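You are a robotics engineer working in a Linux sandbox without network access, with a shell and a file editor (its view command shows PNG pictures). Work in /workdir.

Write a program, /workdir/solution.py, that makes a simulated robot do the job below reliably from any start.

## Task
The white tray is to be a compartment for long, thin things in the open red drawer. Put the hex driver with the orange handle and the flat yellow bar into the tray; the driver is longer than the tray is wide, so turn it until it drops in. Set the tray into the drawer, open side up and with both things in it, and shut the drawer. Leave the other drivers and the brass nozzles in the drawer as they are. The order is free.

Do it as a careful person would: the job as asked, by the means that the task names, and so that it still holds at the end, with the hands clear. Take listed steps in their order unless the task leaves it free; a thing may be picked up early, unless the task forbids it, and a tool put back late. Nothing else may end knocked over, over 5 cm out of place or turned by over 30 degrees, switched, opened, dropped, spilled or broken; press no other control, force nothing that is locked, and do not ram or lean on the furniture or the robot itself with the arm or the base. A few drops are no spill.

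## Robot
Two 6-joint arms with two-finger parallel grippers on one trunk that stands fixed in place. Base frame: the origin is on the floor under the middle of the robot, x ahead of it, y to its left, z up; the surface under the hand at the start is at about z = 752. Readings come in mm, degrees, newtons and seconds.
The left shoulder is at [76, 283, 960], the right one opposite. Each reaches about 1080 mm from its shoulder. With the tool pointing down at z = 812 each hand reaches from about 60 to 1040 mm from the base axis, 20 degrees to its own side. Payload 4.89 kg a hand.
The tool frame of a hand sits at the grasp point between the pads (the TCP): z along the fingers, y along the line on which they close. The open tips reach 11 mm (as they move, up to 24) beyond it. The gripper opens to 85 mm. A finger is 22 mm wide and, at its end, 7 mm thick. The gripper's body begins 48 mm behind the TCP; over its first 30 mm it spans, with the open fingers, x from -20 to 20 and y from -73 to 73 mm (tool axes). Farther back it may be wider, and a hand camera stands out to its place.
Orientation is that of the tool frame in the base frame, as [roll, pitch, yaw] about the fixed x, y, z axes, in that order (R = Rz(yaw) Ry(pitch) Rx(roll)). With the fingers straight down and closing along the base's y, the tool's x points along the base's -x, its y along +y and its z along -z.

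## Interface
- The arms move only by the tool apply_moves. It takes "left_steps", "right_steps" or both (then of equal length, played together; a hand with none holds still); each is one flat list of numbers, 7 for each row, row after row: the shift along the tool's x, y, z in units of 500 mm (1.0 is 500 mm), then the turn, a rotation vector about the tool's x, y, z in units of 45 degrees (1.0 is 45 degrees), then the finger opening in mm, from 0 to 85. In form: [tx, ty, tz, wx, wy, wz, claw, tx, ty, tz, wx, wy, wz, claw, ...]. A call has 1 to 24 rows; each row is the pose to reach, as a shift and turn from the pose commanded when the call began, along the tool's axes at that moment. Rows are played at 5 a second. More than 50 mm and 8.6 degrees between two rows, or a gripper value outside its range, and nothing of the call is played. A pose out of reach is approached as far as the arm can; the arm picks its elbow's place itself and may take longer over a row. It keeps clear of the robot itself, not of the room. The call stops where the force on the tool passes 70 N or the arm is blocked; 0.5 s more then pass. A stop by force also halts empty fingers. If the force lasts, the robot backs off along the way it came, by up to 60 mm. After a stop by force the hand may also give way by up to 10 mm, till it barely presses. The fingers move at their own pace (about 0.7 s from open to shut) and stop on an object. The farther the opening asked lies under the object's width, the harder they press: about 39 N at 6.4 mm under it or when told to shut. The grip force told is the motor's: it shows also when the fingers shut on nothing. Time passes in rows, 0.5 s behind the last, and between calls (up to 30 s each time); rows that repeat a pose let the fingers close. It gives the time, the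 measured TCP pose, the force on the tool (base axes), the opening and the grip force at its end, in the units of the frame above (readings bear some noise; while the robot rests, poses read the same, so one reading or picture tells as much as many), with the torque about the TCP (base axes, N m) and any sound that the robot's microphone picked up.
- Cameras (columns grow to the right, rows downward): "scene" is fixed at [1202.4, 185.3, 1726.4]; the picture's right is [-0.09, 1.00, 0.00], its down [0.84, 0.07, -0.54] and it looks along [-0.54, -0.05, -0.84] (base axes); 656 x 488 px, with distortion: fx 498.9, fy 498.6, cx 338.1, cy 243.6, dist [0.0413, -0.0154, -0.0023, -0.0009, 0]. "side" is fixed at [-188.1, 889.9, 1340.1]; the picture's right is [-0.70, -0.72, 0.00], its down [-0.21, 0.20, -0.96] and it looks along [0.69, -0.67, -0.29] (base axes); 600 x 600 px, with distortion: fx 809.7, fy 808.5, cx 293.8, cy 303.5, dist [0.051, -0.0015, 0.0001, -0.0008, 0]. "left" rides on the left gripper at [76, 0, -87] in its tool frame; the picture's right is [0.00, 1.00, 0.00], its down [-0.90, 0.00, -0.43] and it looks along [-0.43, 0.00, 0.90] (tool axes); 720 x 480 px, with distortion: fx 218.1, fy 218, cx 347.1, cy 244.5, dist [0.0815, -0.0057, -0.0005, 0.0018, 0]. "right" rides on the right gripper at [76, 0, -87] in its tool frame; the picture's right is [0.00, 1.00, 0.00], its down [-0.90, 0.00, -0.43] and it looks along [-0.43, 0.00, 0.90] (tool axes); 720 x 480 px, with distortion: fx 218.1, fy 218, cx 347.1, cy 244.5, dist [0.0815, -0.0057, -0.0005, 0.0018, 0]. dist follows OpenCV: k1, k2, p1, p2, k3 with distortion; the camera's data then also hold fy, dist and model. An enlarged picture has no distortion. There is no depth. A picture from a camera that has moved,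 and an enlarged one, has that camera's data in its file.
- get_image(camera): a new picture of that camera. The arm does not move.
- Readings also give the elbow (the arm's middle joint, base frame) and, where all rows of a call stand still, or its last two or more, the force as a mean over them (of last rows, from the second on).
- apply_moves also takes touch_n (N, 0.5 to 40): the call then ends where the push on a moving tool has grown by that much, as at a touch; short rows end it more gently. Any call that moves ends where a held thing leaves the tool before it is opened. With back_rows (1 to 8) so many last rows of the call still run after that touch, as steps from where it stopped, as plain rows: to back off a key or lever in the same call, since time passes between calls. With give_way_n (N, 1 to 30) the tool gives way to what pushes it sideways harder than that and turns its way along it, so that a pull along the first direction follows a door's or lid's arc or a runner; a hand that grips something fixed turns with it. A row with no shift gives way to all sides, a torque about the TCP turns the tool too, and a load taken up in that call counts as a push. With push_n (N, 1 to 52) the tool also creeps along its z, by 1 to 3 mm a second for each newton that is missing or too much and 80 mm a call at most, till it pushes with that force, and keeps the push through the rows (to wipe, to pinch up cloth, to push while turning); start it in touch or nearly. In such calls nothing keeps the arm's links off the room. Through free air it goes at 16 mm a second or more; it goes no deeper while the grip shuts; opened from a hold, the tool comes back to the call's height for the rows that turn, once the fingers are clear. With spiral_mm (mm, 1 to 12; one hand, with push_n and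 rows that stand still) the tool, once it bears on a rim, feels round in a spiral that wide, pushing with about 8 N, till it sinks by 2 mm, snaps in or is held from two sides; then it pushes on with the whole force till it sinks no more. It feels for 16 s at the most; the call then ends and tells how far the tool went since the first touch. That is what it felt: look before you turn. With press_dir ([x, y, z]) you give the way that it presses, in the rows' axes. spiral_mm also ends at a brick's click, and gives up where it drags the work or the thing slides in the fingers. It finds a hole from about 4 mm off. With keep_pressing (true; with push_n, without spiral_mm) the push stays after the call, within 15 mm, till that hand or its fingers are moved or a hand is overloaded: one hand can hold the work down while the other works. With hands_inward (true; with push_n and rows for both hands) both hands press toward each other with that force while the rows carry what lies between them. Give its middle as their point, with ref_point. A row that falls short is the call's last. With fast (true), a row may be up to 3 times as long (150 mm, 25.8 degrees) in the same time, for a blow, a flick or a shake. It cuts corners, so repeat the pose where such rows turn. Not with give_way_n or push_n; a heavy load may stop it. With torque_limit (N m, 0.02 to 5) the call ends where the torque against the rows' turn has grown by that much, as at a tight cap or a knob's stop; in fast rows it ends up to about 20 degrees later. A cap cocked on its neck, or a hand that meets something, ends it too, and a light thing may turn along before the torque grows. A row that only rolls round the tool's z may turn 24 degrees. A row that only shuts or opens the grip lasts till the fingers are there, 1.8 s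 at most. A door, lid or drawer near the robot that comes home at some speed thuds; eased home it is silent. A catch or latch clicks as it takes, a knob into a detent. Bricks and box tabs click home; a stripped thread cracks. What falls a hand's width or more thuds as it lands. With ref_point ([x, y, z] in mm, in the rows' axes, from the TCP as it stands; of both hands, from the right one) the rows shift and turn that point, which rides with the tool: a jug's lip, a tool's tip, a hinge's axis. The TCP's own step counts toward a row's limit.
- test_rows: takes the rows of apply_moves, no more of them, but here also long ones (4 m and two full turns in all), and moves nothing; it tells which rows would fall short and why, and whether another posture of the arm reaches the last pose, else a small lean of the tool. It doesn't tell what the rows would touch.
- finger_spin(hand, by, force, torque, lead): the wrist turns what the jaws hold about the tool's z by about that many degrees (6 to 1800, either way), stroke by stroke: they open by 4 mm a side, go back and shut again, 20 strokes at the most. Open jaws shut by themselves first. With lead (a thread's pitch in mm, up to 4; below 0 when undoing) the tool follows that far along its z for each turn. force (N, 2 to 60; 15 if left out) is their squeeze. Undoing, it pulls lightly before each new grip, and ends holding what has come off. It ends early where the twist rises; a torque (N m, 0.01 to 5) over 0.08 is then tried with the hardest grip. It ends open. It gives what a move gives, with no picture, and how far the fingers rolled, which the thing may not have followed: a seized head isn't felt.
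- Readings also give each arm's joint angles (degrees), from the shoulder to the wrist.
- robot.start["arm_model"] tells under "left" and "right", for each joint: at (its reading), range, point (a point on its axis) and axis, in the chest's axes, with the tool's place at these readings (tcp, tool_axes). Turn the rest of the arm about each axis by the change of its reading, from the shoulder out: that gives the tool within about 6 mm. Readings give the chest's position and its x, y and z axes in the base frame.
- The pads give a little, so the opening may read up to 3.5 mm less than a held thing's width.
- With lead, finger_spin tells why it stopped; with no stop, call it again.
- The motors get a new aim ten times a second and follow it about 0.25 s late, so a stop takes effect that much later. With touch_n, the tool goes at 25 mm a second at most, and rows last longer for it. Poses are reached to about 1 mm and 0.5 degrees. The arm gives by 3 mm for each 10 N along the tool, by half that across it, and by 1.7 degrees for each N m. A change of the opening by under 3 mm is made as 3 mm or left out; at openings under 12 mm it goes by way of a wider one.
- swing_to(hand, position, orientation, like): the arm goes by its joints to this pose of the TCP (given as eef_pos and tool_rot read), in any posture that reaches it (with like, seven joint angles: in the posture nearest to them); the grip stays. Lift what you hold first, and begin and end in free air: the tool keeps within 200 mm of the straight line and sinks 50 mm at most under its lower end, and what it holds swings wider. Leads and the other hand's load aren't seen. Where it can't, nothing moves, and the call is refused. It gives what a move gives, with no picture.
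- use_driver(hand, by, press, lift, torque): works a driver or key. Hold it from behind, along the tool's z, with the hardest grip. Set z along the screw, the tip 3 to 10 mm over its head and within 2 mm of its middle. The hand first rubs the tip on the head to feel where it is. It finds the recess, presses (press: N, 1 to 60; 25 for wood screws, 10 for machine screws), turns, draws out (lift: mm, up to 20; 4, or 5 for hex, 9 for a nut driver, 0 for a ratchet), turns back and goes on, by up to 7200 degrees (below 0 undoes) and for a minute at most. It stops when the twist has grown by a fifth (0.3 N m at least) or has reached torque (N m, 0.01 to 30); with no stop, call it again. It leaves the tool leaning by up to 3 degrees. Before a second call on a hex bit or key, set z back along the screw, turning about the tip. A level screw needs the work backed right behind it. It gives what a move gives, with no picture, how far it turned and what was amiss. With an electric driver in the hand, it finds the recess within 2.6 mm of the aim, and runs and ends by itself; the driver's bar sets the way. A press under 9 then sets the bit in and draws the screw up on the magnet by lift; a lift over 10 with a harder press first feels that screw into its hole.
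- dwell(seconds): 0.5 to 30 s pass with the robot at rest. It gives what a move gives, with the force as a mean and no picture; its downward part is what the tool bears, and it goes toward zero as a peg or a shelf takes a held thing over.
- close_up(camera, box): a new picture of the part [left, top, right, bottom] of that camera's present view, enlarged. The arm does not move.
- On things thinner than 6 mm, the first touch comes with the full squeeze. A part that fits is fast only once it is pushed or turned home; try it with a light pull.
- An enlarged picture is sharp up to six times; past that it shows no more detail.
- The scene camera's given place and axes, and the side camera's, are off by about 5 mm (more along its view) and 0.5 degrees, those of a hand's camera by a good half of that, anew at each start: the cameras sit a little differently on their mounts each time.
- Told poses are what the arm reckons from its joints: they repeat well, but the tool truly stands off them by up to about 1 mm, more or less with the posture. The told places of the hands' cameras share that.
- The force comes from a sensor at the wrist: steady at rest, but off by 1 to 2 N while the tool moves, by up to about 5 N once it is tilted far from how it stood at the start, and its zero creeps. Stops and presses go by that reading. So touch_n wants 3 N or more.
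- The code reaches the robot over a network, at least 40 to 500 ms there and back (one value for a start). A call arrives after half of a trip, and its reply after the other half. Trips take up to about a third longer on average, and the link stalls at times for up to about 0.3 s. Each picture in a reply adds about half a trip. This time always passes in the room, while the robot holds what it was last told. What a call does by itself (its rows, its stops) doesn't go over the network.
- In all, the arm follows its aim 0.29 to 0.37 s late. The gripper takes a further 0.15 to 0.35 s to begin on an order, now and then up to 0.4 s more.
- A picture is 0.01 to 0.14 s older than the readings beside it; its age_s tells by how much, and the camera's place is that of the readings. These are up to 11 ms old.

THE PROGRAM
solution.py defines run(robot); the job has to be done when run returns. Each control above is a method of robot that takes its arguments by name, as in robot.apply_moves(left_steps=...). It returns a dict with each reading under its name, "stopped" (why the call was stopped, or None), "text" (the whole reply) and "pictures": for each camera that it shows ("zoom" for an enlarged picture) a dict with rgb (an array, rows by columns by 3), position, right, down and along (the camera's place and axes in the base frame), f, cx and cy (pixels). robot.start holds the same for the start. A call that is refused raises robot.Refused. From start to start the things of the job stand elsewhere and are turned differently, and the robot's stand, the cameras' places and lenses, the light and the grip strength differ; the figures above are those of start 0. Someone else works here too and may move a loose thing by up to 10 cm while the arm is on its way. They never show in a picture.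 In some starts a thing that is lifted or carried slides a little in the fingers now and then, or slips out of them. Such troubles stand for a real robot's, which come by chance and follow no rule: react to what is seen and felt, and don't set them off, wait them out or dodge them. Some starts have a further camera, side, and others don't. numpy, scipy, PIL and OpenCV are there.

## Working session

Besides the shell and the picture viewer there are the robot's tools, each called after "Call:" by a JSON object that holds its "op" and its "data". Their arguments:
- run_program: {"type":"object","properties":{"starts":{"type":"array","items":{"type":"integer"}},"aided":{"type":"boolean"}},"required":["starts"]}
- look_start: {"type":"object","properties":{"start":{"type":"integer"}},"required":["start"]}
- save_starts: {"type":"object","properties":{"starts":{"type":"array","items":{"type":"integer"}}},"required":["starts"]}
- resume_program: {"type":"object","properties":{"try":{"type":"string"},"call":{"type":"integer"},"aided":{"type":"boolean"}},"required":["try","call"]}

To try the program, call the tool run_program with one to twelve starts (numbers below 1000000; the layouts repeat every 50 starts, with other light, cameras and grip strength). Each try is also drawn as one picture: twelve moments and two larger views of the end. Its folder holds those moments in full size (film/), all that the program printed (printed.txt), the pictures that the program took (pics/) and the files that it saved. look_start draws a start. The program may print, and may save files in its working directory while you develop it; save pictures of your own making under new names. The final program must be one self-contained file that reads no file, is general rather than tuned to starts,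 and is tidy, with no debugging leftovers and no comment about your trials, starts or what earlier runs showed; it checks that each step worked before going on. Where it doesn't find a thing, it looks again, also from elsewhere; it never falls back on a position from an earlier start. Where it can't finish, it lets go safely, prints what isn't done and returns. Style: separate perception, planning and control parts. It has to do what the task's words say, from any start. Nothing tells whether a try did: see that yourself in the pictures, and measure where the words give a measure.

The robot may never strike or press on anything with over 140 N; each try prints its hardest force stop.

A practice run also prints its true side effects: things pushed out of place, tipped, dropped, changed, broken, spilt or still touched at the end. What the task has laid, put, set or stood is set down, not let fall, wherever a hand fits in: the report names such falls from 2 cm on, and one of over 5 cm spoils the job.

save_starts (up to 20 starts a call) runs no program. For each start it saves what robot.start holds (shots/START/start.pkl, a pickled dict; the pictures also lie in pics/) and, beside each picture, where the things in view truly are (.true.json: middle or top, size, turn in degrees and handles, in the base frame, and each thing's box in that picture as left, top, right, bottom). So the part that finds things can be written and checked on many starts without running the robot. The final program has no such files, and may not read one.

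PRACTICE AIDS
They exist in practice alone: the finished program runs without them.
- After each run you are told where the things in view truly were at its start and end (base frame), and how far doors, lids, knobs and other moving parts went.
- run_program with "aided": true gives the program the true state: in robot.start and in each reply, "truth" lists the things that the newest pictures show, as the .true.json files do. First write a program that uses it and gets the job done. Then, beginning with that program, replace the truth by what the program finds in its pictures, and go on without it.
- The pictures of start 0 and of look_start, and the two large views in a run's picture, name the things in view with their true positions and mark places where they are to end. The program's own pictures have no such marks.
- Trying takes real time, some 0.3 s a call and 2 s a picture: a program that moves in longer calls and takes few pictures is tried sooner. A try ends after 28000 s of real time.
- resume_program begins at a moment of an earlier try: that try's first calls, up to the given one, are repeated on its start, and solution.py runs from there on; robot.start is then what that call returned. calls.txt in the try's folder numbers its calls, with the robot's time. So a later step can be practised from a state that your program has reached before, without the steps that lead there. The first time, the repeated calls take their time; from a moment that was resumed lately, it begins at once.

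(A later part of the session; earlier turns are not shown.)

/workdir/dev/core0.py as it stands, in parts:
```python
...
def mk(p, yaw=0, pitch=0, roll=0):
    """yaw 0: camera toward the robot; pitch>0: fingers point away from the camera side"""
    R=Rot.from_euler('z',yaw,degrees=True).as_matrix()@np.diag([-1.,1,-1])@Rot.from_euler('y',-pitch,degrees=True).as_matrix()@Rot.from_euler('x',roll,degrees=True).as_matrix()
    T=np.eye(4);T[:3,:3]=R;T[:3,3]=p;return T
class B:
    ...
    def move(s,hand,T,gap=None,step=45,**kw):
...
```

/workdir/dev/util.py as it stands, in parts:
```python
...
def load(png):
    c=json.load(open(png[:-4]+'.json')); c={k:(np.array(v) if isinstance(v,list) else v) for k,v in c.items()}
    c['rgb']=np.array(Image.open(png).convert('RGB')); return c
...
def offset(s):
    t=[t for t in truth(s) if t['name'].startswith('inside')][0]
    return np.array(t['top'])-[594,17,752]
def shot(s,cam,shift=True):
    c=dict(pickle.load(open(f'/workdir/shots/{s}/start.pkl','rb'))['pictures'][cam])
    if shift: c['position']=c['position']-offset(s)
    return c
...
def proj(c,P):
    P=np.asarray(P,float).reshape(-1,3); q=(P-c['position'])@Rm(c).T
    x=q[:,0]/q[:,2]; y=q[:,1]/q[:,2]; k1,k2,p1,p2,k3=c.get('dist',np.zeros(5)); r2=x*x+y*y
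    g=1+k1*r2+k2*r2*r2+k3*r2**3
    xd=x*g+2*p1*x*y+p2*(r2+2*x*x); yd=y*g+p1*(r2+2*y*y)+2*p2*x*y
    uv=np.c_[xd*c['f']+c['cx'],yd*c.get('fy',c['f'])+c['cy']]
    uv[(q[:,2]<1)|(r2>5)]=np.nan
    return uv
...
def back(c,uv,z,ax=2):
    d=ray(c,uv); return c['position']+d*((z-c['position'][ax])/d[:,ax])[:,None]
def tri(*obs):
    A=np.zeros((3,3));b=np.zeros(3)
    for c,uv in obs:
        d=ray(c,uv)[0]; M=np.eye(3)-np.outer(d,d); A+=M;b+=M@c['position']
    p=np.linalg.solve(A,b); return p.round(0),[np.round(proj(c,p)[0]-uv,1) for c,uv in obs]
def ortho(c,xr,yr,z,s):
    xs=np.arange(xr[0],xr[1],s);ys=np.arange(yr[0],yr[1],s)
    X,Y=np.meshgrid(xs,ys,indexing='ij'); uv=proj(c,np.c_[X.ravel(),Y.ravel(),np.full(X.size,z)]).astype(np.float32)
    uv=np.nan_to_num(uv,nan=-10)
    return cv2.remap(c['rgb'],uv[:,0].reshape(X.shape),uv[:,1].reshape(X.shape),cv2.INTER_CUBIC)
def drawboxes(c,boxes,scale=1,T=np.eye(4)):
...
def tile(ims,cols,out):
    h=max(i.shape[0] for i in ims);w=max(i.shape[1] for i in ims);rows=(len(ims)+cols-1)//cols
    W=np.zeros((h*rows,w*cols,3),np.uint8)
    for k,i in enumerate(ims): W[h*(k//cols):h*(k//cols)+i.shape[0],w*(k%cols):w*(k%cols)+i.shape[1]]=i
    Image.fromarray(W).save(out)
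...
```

View /workdir/v/a.png

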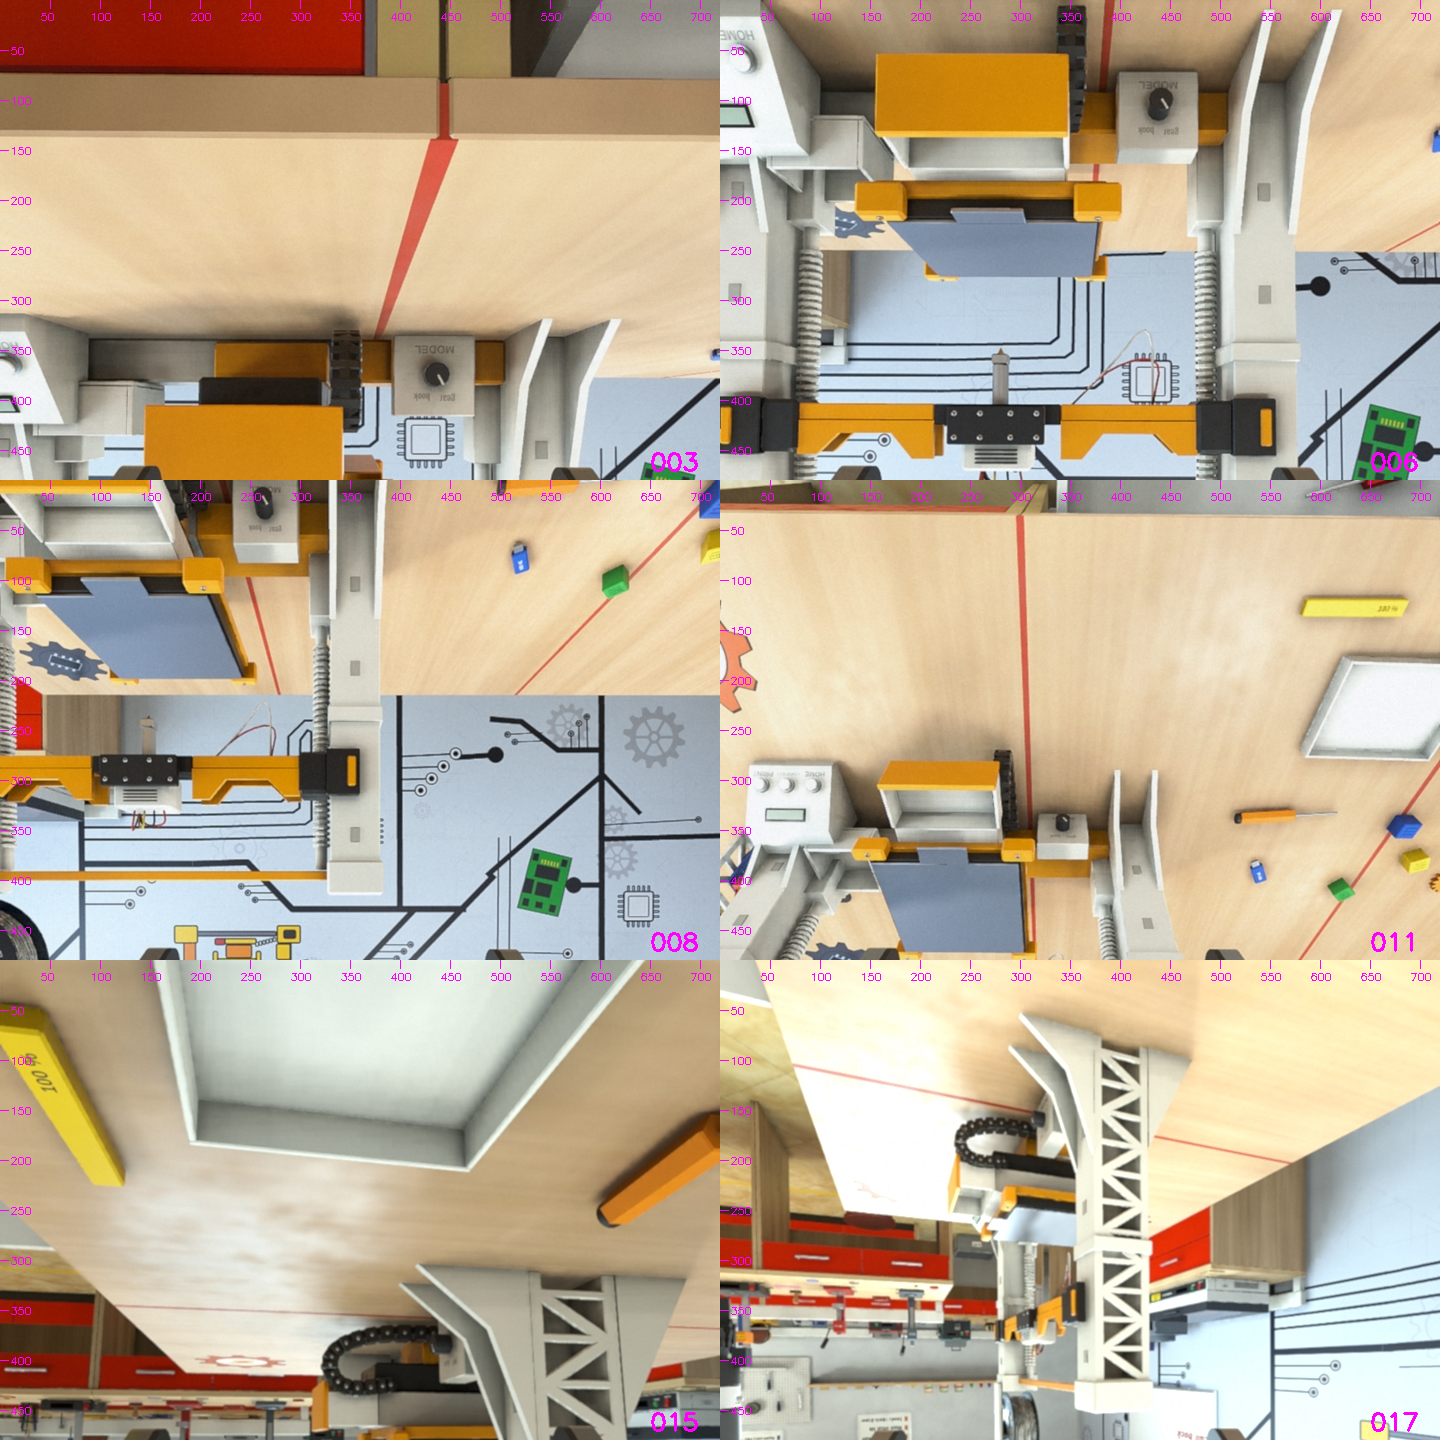

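View /workdir/v/b.png

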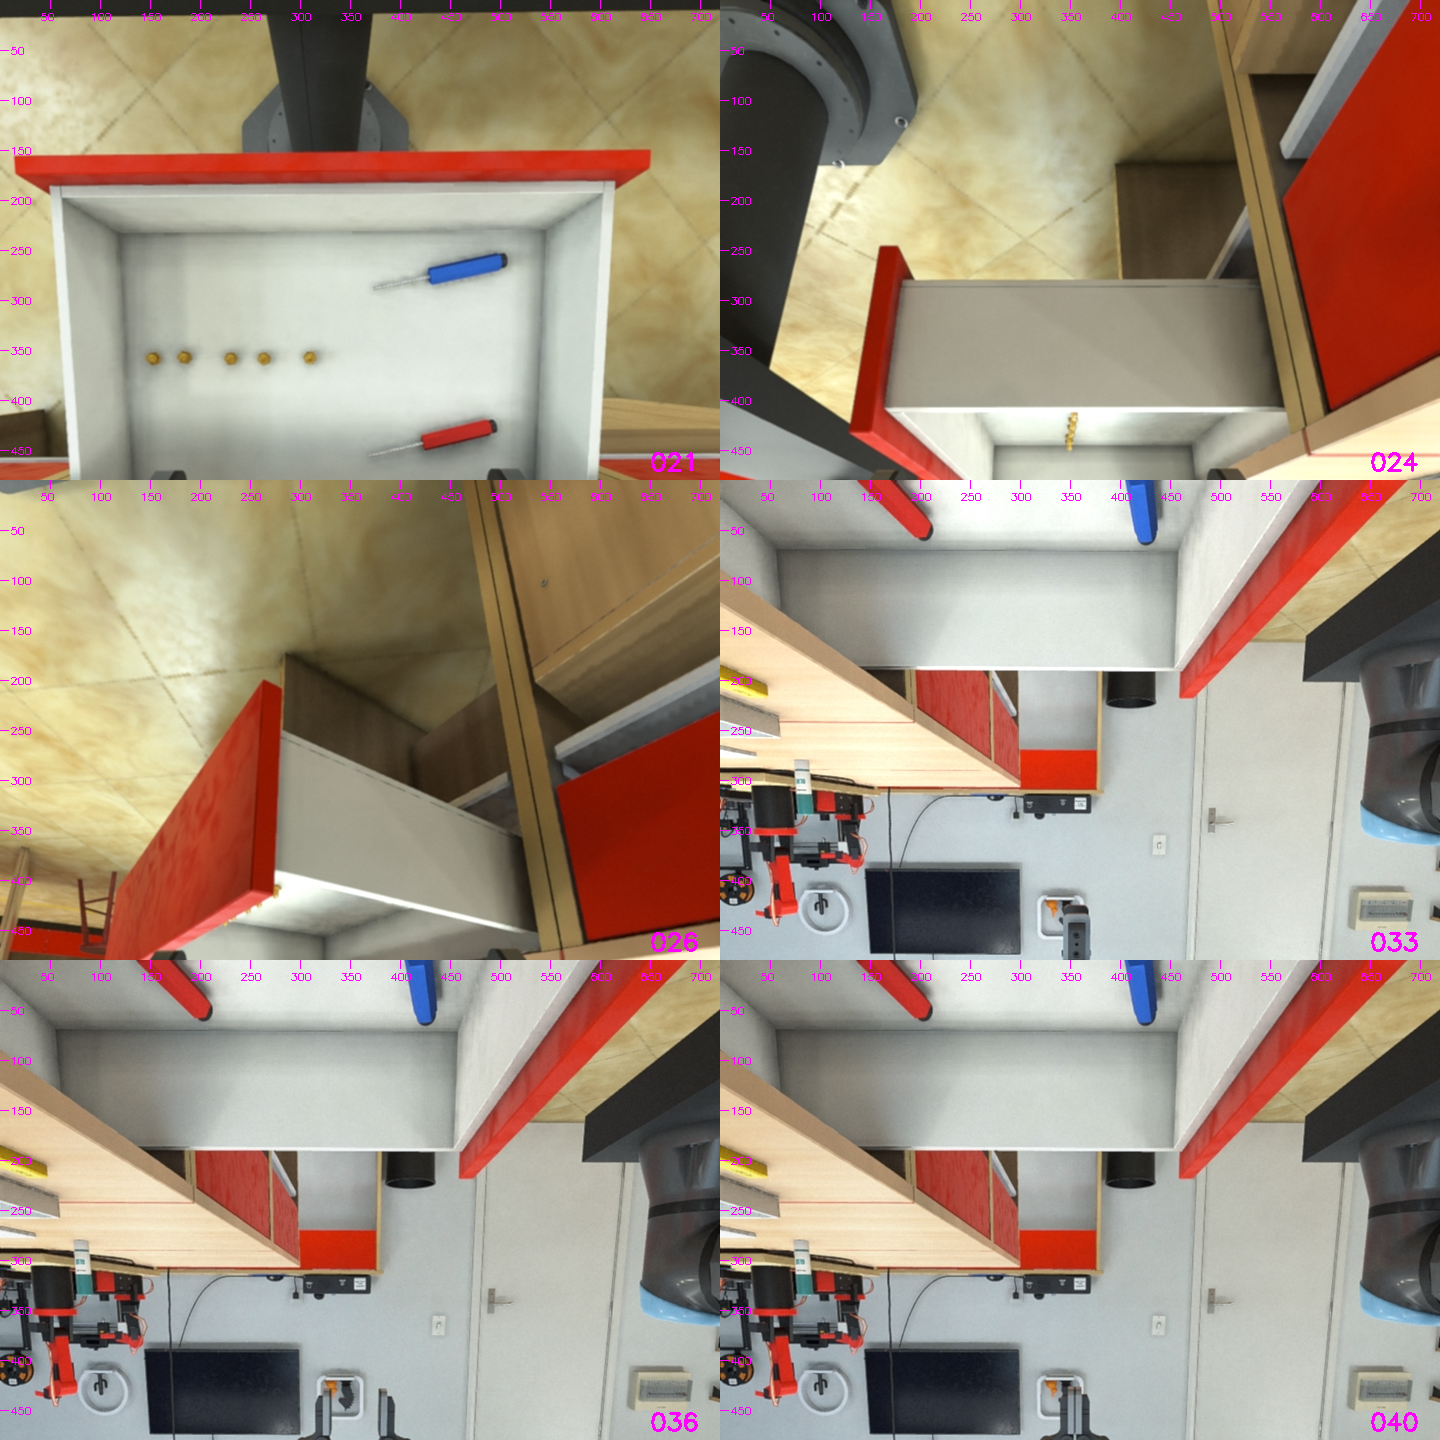

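```bash
cd /workdir; cat > dev/t1.py <<'E'
from util import *
L=lambda n: load(f'/workdir/runs/004_start0/pics/{n:03d}_zoom.png')
c={n:L(n) for n in (3,6,8,11,15,17,21,24,26,33)}
print('foot tips',back(c[11],[(397,291),(436,291)],900).round(0),back(c[17],[(302,54),(291,86),(470,100),(382,87),(428,88)],900).round(0), back(c[6],[(547,9),(616,9)],900).round(0))
print('foot tip tri',tri((c[11],(436,291)),(c[17],(302,54)),(c[6],(616,9)),(c[3],(616,319))))
print('table edge',back(c[11],[(100,34),(700,38)],900).round(0),back(c[3],[(50,137),(700,141)],900).round(0), back(c[3],[(50,74),(700,79)],686,0).round(0))
print('orange tray face',tri((c[3],(145,405)),(c[6],(156,55)),(c[11],(168,281))),tri((c[3],(342,406)),(c[6],(347,55)),(c[11],(277,282))),tri((c[6],(347,136)),(c[11],(279,310)),))
print('chain',tri((c[11],(283,271)),(c[15],(323,378)),(c[17],(235,180))))
print('bed corner',tri((c[6],(400,183)),(c[11],(313,358)),(c[8],(221,78))),tri((c[6],(400,220)),(c[11],(313,381)),(c[8],(223,113))))
print('tower top',tri((c[8],(382,413)),(c[17],(360,452))),tri((c[8],(383,226)),(c[17],(362,280)),(c[6],(579,344))))
print('gantry',tri((c[6],(555,400)),(c[8],(359,269)),),tri((c[6],(555,453)),(c[8],(359,312))))
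print('dialbox',tri((c[3],(473,336)),(c[6],(477,72)),(c[11],(366,334))),tri((c[3],(473,414)),(c[6],(477,150)),(c[11],(367,365))))
print('panel',back(c[11],[(30,285),(120,287)],900).round(0))
print('drawer front top L outer',tri((c[21],(650,151)),(c[24],(130,431)),(c[26],(251,408))))
print('drawer front top L inner',tri((c[21],(650,168)),(c[24],(153,431)),(c[26],(273,414))))
print('drawer front bottom L outer',tri((c[24],(159,246)),(c[26],(263,201))))
print('drawer wall top',tri((c[21],(615,181)),(c[24],(166,407))))
for z in (866,870): print(z,back(c[21],[(15,156),(650,151),(15,173),(650,168)],z).round(0))
print(back(c[21],[(50,186),(615,181),(62,198),(603,193)],845).round(0),back(c[21],[(120,233),(545,229)],752).round(0))
print(back(c[33],[(57,69),(458,71)],752).round(0), back(c[33],[(300,187),(453,187)],264,1).round(0))
print('chest',back(c[33],[(583,202),(588,155)],520,1).round(0), back(shot(0,'scene'),[(100,86),(500,112)],960).round(0))
E
cd dev; python3 t1.py
```

```text
foot tips [[ 949. -148.  900.]
 [ 948.  -92.  900.]] [[ 951.  -86.  900.]
 [ 952. -139.  900.]
 [1188.  -82.  900.]
 [1064. -101.  900.]
 [1122.  -82.  900.]] [[ 946. -149.  900.]
 [ 946.  -95.  900.]]
foot tip tri (array([952., -91., 896.]), [array([-0.6,  1. ]), array([-0.7,  0.3]), array([0.3, 0.6]), array([ 1.5, -1.5])])
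table edge [[ 672. -470.  900.]
 [ 673.  119.  900.]] [[ 669. -380.  900.]
 [ 670. -207.  900.]] [[ 686. -391.  872.]
 [ 686. -196.  873.]]
orange tray face (array([ 900., -443.,  967.]), [array([-1.7,  1.2]), array([-2.2, -1.5]), array([2.2, 0.8])]) (array([ 900., -308.,  967.]), [array([-1.1,  1.1]), array([-1.7, -1.5]), array([1.6, 0.4])]) (array([ 905., -305., 1024.]), [array([ 2.8, -0.7]), array([-1.7,  0.3])])
chain (array([ 903., -310.,  929.]), [array([-3.2, -0.7]), array([-0.5, 10.6]), array([ 1.1, -9.3])])
bed corner (array([ 972., -263., 1028.]), [array([ 0.7, -0.7]), array([1.3, 0.9]), array([-2.3, -0.6])]) (array([ 986., -264., 1055.]), [array([-0.5, -0.1]), array([0.9, 0.1]), array([-0.6, -0.1])])
tower top (array([1026.,  -90., 1375.]), [array([-0.1, -0.5]), array([0. , 0.5])]) (array([1031.,  -91., 1157.]), [array([-2.8, -0. ]), array([ 0.6, -0.8]), array([3.3, 1.1])])
gantry (array([1031., -116., 1207.]), [array([ 0.5, -0.5]), array([-0.4,  0.4])]) (array([1035., -116., 1257.]), [array([ 0.2, -0.2]), array([-0.2,  0.2])])
dialbox (array([1023., -188.,  900.]), [array([1.3, 0.2]), array([-0.8, -0.6]), array([-0.3,  0.3])]) (array([1027., -189.,  972.]), [array([0.4, 0.8]), array([-1.6, -1.1]), array([0.8, 0.3])])
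panel [[ 942. -673.  900.]
 [ 944. -545.  900.]]
drawer front top L outer (array([379., 286., 875.]), [array([-1.9,  6.9]), array([-4.9,  0.9]), array([-4.1,  1.8])])
drawer front top L inner (array([394., 286., 876.]), [array([-2.6,  7.7]), array([-6.4,  1.6]), array([-3.2,  1.4])])
drawer front bottom L outer (array([380., 286., 720.]), [array([0.2, 0.5]), array([ 0.1, -0.6])])
drawer wall top (array([393., 271., 853.]), [array([-2.9,  5.8]), array([-6.4,  2.4])])
866 [[ 373. -259.  866.]
 [ 369.  294.  866.]
 [ 387. -260.  866.]
 [ 383.  295.  866.]]
870 [[ 375. -256.  870.]
 [ 371.  291.  870.]
 [ 389. -257.  870.]
 [ 385.  292.  870.]]
[[ 389. -243.  845.]
 [ 385.  278.  845.]
 [ 400. -232.  845.]
 [ 396.  268.  845.]] [[ 403. -225.  752.]
 [ 398.  261.  752.]]
[[776. 250. 752.]
 [405. 253. 752.]] [[555. 264. 850.]
 [404. 264. 850.]]
chest [[175. 520. 802.]
 [172. 520. 740.]] [[ 341. -429.  960.]
 [ 342.  463.  960.]]
```

```bash
cd /workdir; cat > dev/e3.py <<'E'
def run(robot):
    b=B(robot)
    def z(h,box): robot.close_up(camera=h,box=box)
    b.move('right',mk([450,-500,1150],0,0))
    b.move('left',mk([560,100,950],0,0),gap=30)
    b.move('right',mk([560,-250,1000],90,0))
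    b.move('right',mk([560,-150,1060],90,100),gap=85); z('right',[200,60,500,260])
    b.move('left',mk([560,100,950],90,0),gap=30); z('right',[200,60,500,260])
    b.move('left',mk([560,100,950],90,0),gap=85);b.move('left',mk([560,100,950],90,0),gap=85); z('right',[200,60,500,260])
    b.move('left',mk([560,100,950],90,0),gap=0);b.move('left',mk([560,100,950],90,0),gap=0); z('right',[200,60,500,260])
    robot.get_image(camera='right')
    robot.get_image(camera='scene')
    robot.get_image(camera='side')
E
cat dev/core0.py dev/e3.py > solution.py
```

```text
(no output)
```

Call:
{"op": "run_program", "data": {"starts": [0], "aided": true}}

```text
start 0: the program ran to its end; ended at 24 s after 16 calls; force stops 0; side effects: none; picture: runs/005_start0/film.png
truly, at the start (base frame, mm): hex driver middle [1020.0, 121.0, 910.0], turned 95.0 degrees; white sorting tray top [859.0, 187.0, 903.0], turned -91.0 degrees; test bar middle [748.0, 88.0, 905.0], turned 90.0 degrees; sorting tray middle [859.0, 187.0, 911.0], turned -91.0 degrees; inside of the third island drawer top [594.0, 17.0, 752.0], turned -90.0 degrees; third island drawer middle [536.0, 17.0, 784.0], slid to 300.0 (shut 0.0, open 312.0); brass nozzle middle [548.0, -103.0, 762.0], turned -84.0 degrees; brass nozzle middle [549.0, -64.0, 762.0], turned -76.0 degrees; brass nozzle middle [547.0, -157.0, 762.0], turned -104.0 degrees; hex driver middle [647.0, 132.0, 762.0], turned -77.0 degrees; brass nozzle middle [548.0, -193.0, 762.0], turned -77.0 degrees; brass nozzle middle [548.0, -10.0, 762.0], turned -97.0 degrees; hex driver middle [456.0, 137.0, 762.0], turned -78.0 degrees
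truly, at the end (base frame, mm): hex driver middle [1020.0, 121.0, 910.0], turned 95.0 degrees; white sorting tray top [859.0, 187.0, 903.0], turned -91.0 degrees; test bar middle [748.0, 88.0, 905.0], turned 90.0 degrees; sorting tray middle [859.0, 187.0, 911.0], turned -91.0 degrees; inside of the third island drawer top [594.0, 17.0, 752.0], turned -90.0 degrees; third island drawer middle [536.0, 17.0, 784.0], slid to 300.0 (shut 0.0, open 312.0); hex driver middle [647.0, 132.0, 762.0], turned -77.0 degrees; brass nozzle middle [548.0, -10.0, 762.0], turned -97.0 degrees; hex driver middle [456.0, 137.0, 762.0], turned -78.0 degrees; brass nozzle middle [549.0, -64.0, 762.0], turned -76.0 degrees; brass nozzle middle [548.0, -103.0, 762.0], turned -84.0 degrees; brass nozzle middle [547.0, -157.0, 762.0], turned -104.0 degrees; brass nozzle middle [548.0, -193.0, 762.0], turned -77.0 degrees; third pull-out board middle [878.0, 17.0, 681.0], slid to 0.0 (shut 0.0, open 300.0)
truly, parts that move: third island drawer slides from 0 (shut) to 312 (open) mm: 300 at the start, 300 to 300 on the way, 300 at the end; third pull-out board slides from 0 (shut) to 300 (open) mm: 0 at the start, 0 to 0 on the way, 0 at the end
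right t 2.7 n 9 err [-0.4  0.  -0.4] ang 0.14 F [0.4, -0.5, 0.4] gap 85.3 0.1 q [-31.4, -16.0, 0.0, 102.6, 86.6, 89.9, -31.4] stop None [] real 1.7
left t 5.0 n 7 err [-0.1  0.2  0.3] ang 0.22 F [0.1, 0.1, -0.1] gap 30.0 0.0 q [19.7, 17.4, 0.0, 98.8, 116.1, 90.2, 19.8] stop None [] real 1.3
right t 8.3 n 11 err [ 0.2 -0.1 -0.8] ang 0.36 F [0.7, -0.3, 0.1] gap 85.3 0.0 q [4.0, 6.2, 0.0, 104.8, 110.8, 89.9, -86.2] stop None [] real 2.2
right t 11.6 n 13 err [  1.3 -10.5  -6.4] ang 11.11 F [-0.2, -1.8, 3.1] gap 85.3 0.1 q [-13.6, 18.9, 0.0, 102.5, 36.1, 13.1, -175.3] stop None [] real 1.9
left t 15.2 n 11 err [-0.2 -0.1  0. ] ang 0.2 F [-0.4, -0.6, 0.3] gap 30.0 0.1 q [19.6, 17.4, 0.0, 98.8, 116.0, 89.9, 109.5] stop None [] real 1.8
left t 17.4 n 1 err [-0.1 -0.1  0.1] ang 0.46 F [-0.2, -0.5, -0.1] gap 85.3 0.0 q [19.7, 17.2, 0.0, 99.2, 116.8, 90.2, 109.5] stop None [] real 1.3
left t 18.5 n 1 err [ 0.  -0.1  0. ] ang 0.32 F [0.3, 0.0, 0.0] gap 85.3 0.0 q [19.6, 17.4, 0.0, 98.8, 116.1, 90.0, 109.9] stop None [] real 1.0
left t 20.6 n 1 err [ 0.  -0.1  0.2] ang 0.22 F [-0.1, 0.2, -0.2] gap 0.0 28.0 q [19.6, 17.4, 0.0, 98.8, 116.1, 90.0, 109.4] stop None [] real 0.9
left t 21.8 n 1 err [ 0.  -0.1  0.1] ang 0.22 F [-0.2, 0.4, 0.1] gap 0.0 28.3 q [19.6, 17.4, 0.0, 98.8, 116.1, 90.0, 109.4] stop None [] real 0.6
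```

```bash
cd /workdir/dev; cat > t2.py <<'E'
from util import *
from core0 import mk
fs=sorted(glob.glob('/workdir/runs/005_start0/pics/*zoom.png'))
ims=[]
# planar re-projection into the left tool frame (plane through the tool axis)
for f,yaw in zip(fs,(0,90,90,90)):
    c=load(f); T=mk([560,100,950],yaw)
    s=.5; a=np.arange(-125,125,s); z=np.arange(-330,40,s); Z,A=np.meshgrid(z,a,indexing='ij')
    P=np.zeros((A.size,3)); P[:,0 if yaw==0 else 1]=A.ravel(); P[:,2]=Z.ravel()
    uv=proj(c,P@T[:3,:3].T+T[:3,3]).astype(np.float32)
    im=cv2.remap(c['rgb'],uv[:,0].reshape(A.shape),uv[:,1].reshape(A.shape),cv2.INTER_CUBIC)
    im=(255*(im/255.)**.6).astype(np.uint8)
    for v in range(-120,125,20):
        x=int((v+125)/s); cv2.line(im,(x,0),(x,im.shape[0]),(0,255,0) if v==0 else (120,255,120),1) if v%40==0 else None; cv2.putText(im,str(v),(x-10,12),0,.35,(255,0,255))
    for v in range(-320,40,20):
        y=int((v+330)/s); cv2.line(im,(0,y),(im.shape[1],y),(120,255,120),1) if v%40==0 else None; cv2.putText(im,str(v),(0,y+4),0,.35,(255,0,255))
    ims.append(im)
tile(ims,4,'/workdir/v/a.png')
E
python3 t2.py
```

```text
(no output)
```

View /workdir/v/a.png

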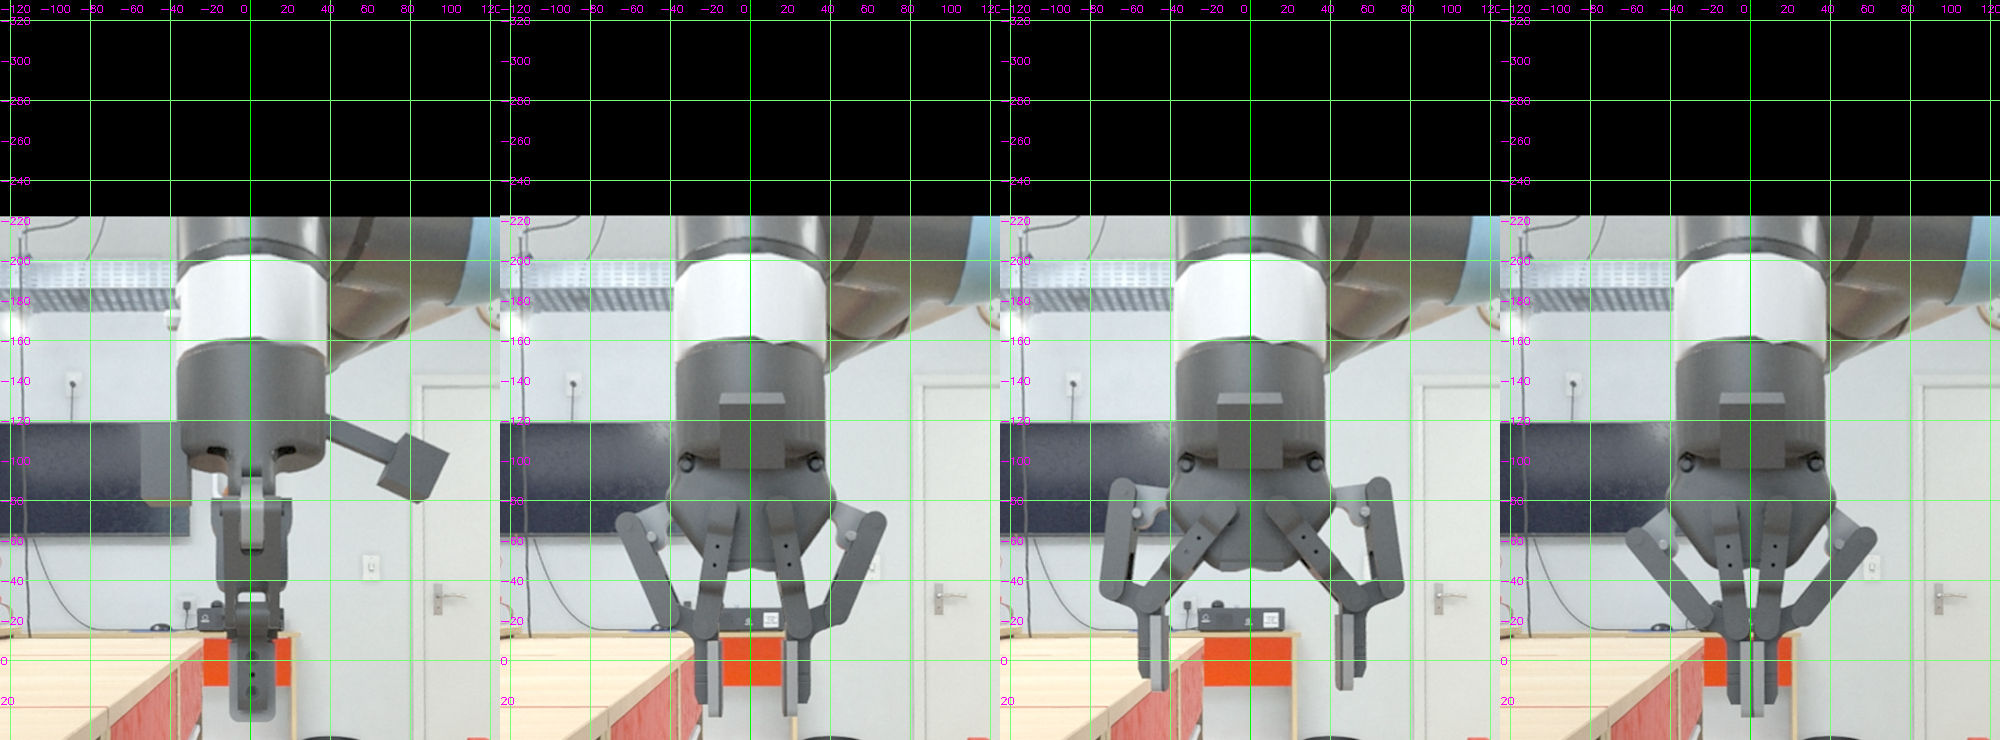

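```bash
cd /workdir/dev; cat > t3.py <<'E'
from util import *
import collections
S=collections.defaultdict(list)
def samp(c,P):
    uv=proj(c,P); h,w=c['rgb'].shape[:2]
    if np.isnan(uv).any() or (uv<3).any() or (uv[:,0]>w-4).any() or (uv[:,1]>h-4).any(): return None
    return c['rgb'][np.round(uv[:,1]).astype(int),np.round(uv[:,0]).astype(int)].astype(float)
def hsv(p): return cv2.cvtColor(np.float32(p/255).reshape(-1,1,3),cv2.COLOR_RGB2HSV).reshape(-1,3)
for s in range(30):
    off=offset(s)
    for cam in ('scene','left','right'):
        c=shot(s,cam,False)
        vis=json.load(open(f'/workdir/shots/{s}/pics/000_{cam}.true.json'))['things']
        for t in vis:
            if 'centre' not in t or 'yaw' not in t or 'box' not in t: continue
            a=np.radians(t['yaw']); u=np.array([np.cos(a),np.sin(a),0]); v=np.array([-u[1],u[0],0]); p=np.array(t['centre'])
            def best(name,cen,ru,rv,key):
                P=np.array([cen+u*i+v*j for i in np.linspace(-ru,ru,9) for j in np.linspace(-rv,rv,15)])
                q=samp(c,P)
                if q is None: return
                q=q[q.max(1)>70]
                if len(q)<60: return
                k=key(hsv(q)); q=q[np.argsort(-k)[:20]]
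                S[name].append(np.median(q,0))
            sat=lambda h:h[:,1]
            if t['name']=='test bar':
                best('bar',p,35,18,sat)
                q=samp(c,np.array([p+v*j+[0,0,-5] for j in (-40,-35,35,40,-30,30)]))
                if q is not None and q.max(1).min()>90: S['wood'].append(np.median(q,0))
            if t['name']=='hex driver':
                best('driver' if p[2]>900 else 'blue' if p[0]-off[0]<500 else 'red',p-30*u,25,18,sat)
            if t['name']=='sorting tray': best('tray',p,55,35,lambda h:-abs(h[:,2]-np.median(h[:,2])))
            if t['name']=='brass nozzle': best('noz',p,8,8,sat)
        for n,P in (('front',[[386,y,874] for y in range(-100,200,20)]),('floor',[[x,y,752] for x in (470,500) for y in range(-150,30,20)])):
            q=samp(c,np.array(P)+off)
            if q is not None: S[n].append(np.median(q,0))
for n,v in S.items():
    v=np.array(v); h=hsv(v); h[:,0]=(h[:,0]+60)%360-60
    print(n,len(v)); 
    for k,nm in enumerate('HSV'): print('   ',nm,np.percentile(h[:,k],[0,5,25,50,75,95,100]).round(2))
E
python3 t3.py
```

```text
driver 73
    H [25.   29.61 31.42 32.47 33.65 35.68 41.41]
    S [0.5  0.73 0.8  0.85 0.88 0.94 1.  ]
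    V [0.36 0.53 0.84 0.91 0.95 0.99 1.  ]
bar 82
    H [43.22 44.42 46.92 48.98 51.13 56.65 59.8 ]
    S [0.63 0.69 0.8  0.87 0.93 0.99 1.  ]
    V [0.42 0.5  0.58 0.66 0.83 0.97 1.  ]
wood 74
    H [20.87 30.82 32.58 34.41 36.4  40.33 42.56]
    S [0.17 0.19 0.27 0.31 0.34 0.38 0.41]
    V [0.55 0.69 0.81 0.87 0.91 0.97 0.99]
tray 70
    H [-60.     0.    31.41  63.53 176.63 198.82 240.  ]
    S [0.   0.   0.   0.02 0.04 0.08 0.09]
    V [0.32 0.88 0.95 0.99 1.   1.   1.  ]
noz 369
    H [31.81 37.36 40.1  41.94 43.57 46.83 80.  ]
    S [0.04 0.37 0.62 0.67 0.71 0.76 0.8 ]
    V [0.4  0.47 0.54 0.6  0.66 0.78 0.91]
blue 49
    H [  6.7  218.68 219.49 220.   220.54 221.3  221.79]
    S [0.69 0.74 0.75 0.76 0.78 0.79 0.91]
    V [0.5  0.57 0.7  0.79 0.85 0.91 0.97]
front 62
    H [  2.61   5.43   6.3    6.93   7.69  13.79 100.  ]
    S [0.03 0.44 0.83 0.85 0.87 0.94 0.96]
    V [0.45 0.58 0.72 0.8  0.87 0.94 0.98]
floor 88
    H [  7.68  39.39  64.98  92.22 139.93 190.06 210.86]
    S [0.   0.02 0.03 0.05 0.06 0.1  0.37]
    V [0.73 0.77 0.84 0.89 0.93 0.99 1.  ]
red 35
    H [1.07 1.24 1.84 2.67 3.12 3.52 3.99]
    S [0.75 0.76 0.78 0.79 0.8  0.81 0.83]
    V [0.6  0.64 0.67 0.72 0.74 0.77 0.79]
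```

```bash
cd /workdir/dev; cat > t4.py <<'E'
from util import *
L=lambda n: load(f'/workdir/runs/004_start0/pics/{n:03d}_zoom.png')
B=[(1028,1118,-152,-88,900,1380),(948,980,-152,-88,900,925),(980,1005,-152,-88,900,965),(1005,1028,-152,-88,900,1040),(1118,1195,-152,-88,900,1090),
(1018,1120,-680,-112,1195,1300),(1028,1100,-680,-150,900,1380),
(898,980,-445,-305,965,1026),(898,1030,-306,-282,900,1005),(970,1230,-490,-262,1005,1062),(1010,1100,-255,-186,900,975),(985,1200,-445,-300,900,1005),(938,1200,-690,-540,900,1030)]
ims=[drawboxes(L(n),B) for n in (3,6,11,15)]
def sc(s,box):
    im=drawboxes(shot(s,'scene'),B,3); l,t=box; return im[t*3:t*3+480,l*3:l*3+720]
ims+=[sc(13,(250,40)),sc(15,(40,130))]
tile(ims,2,'/workdir/v/a.png')
print(back(shot(0,'scene'),[(100,86),(500,112)],797).round(0))
c=load('/workdir/runs/003_start0/pics/002_left.png')
Image.fromarray(ortho(c,(600,1500),(-400,1200),900,2)).save('/workdir/v/b.png')
E
python3 t4.py
```

```text
[[ 157. -559.  797.]
 [ 159.  522.  797.]]
```

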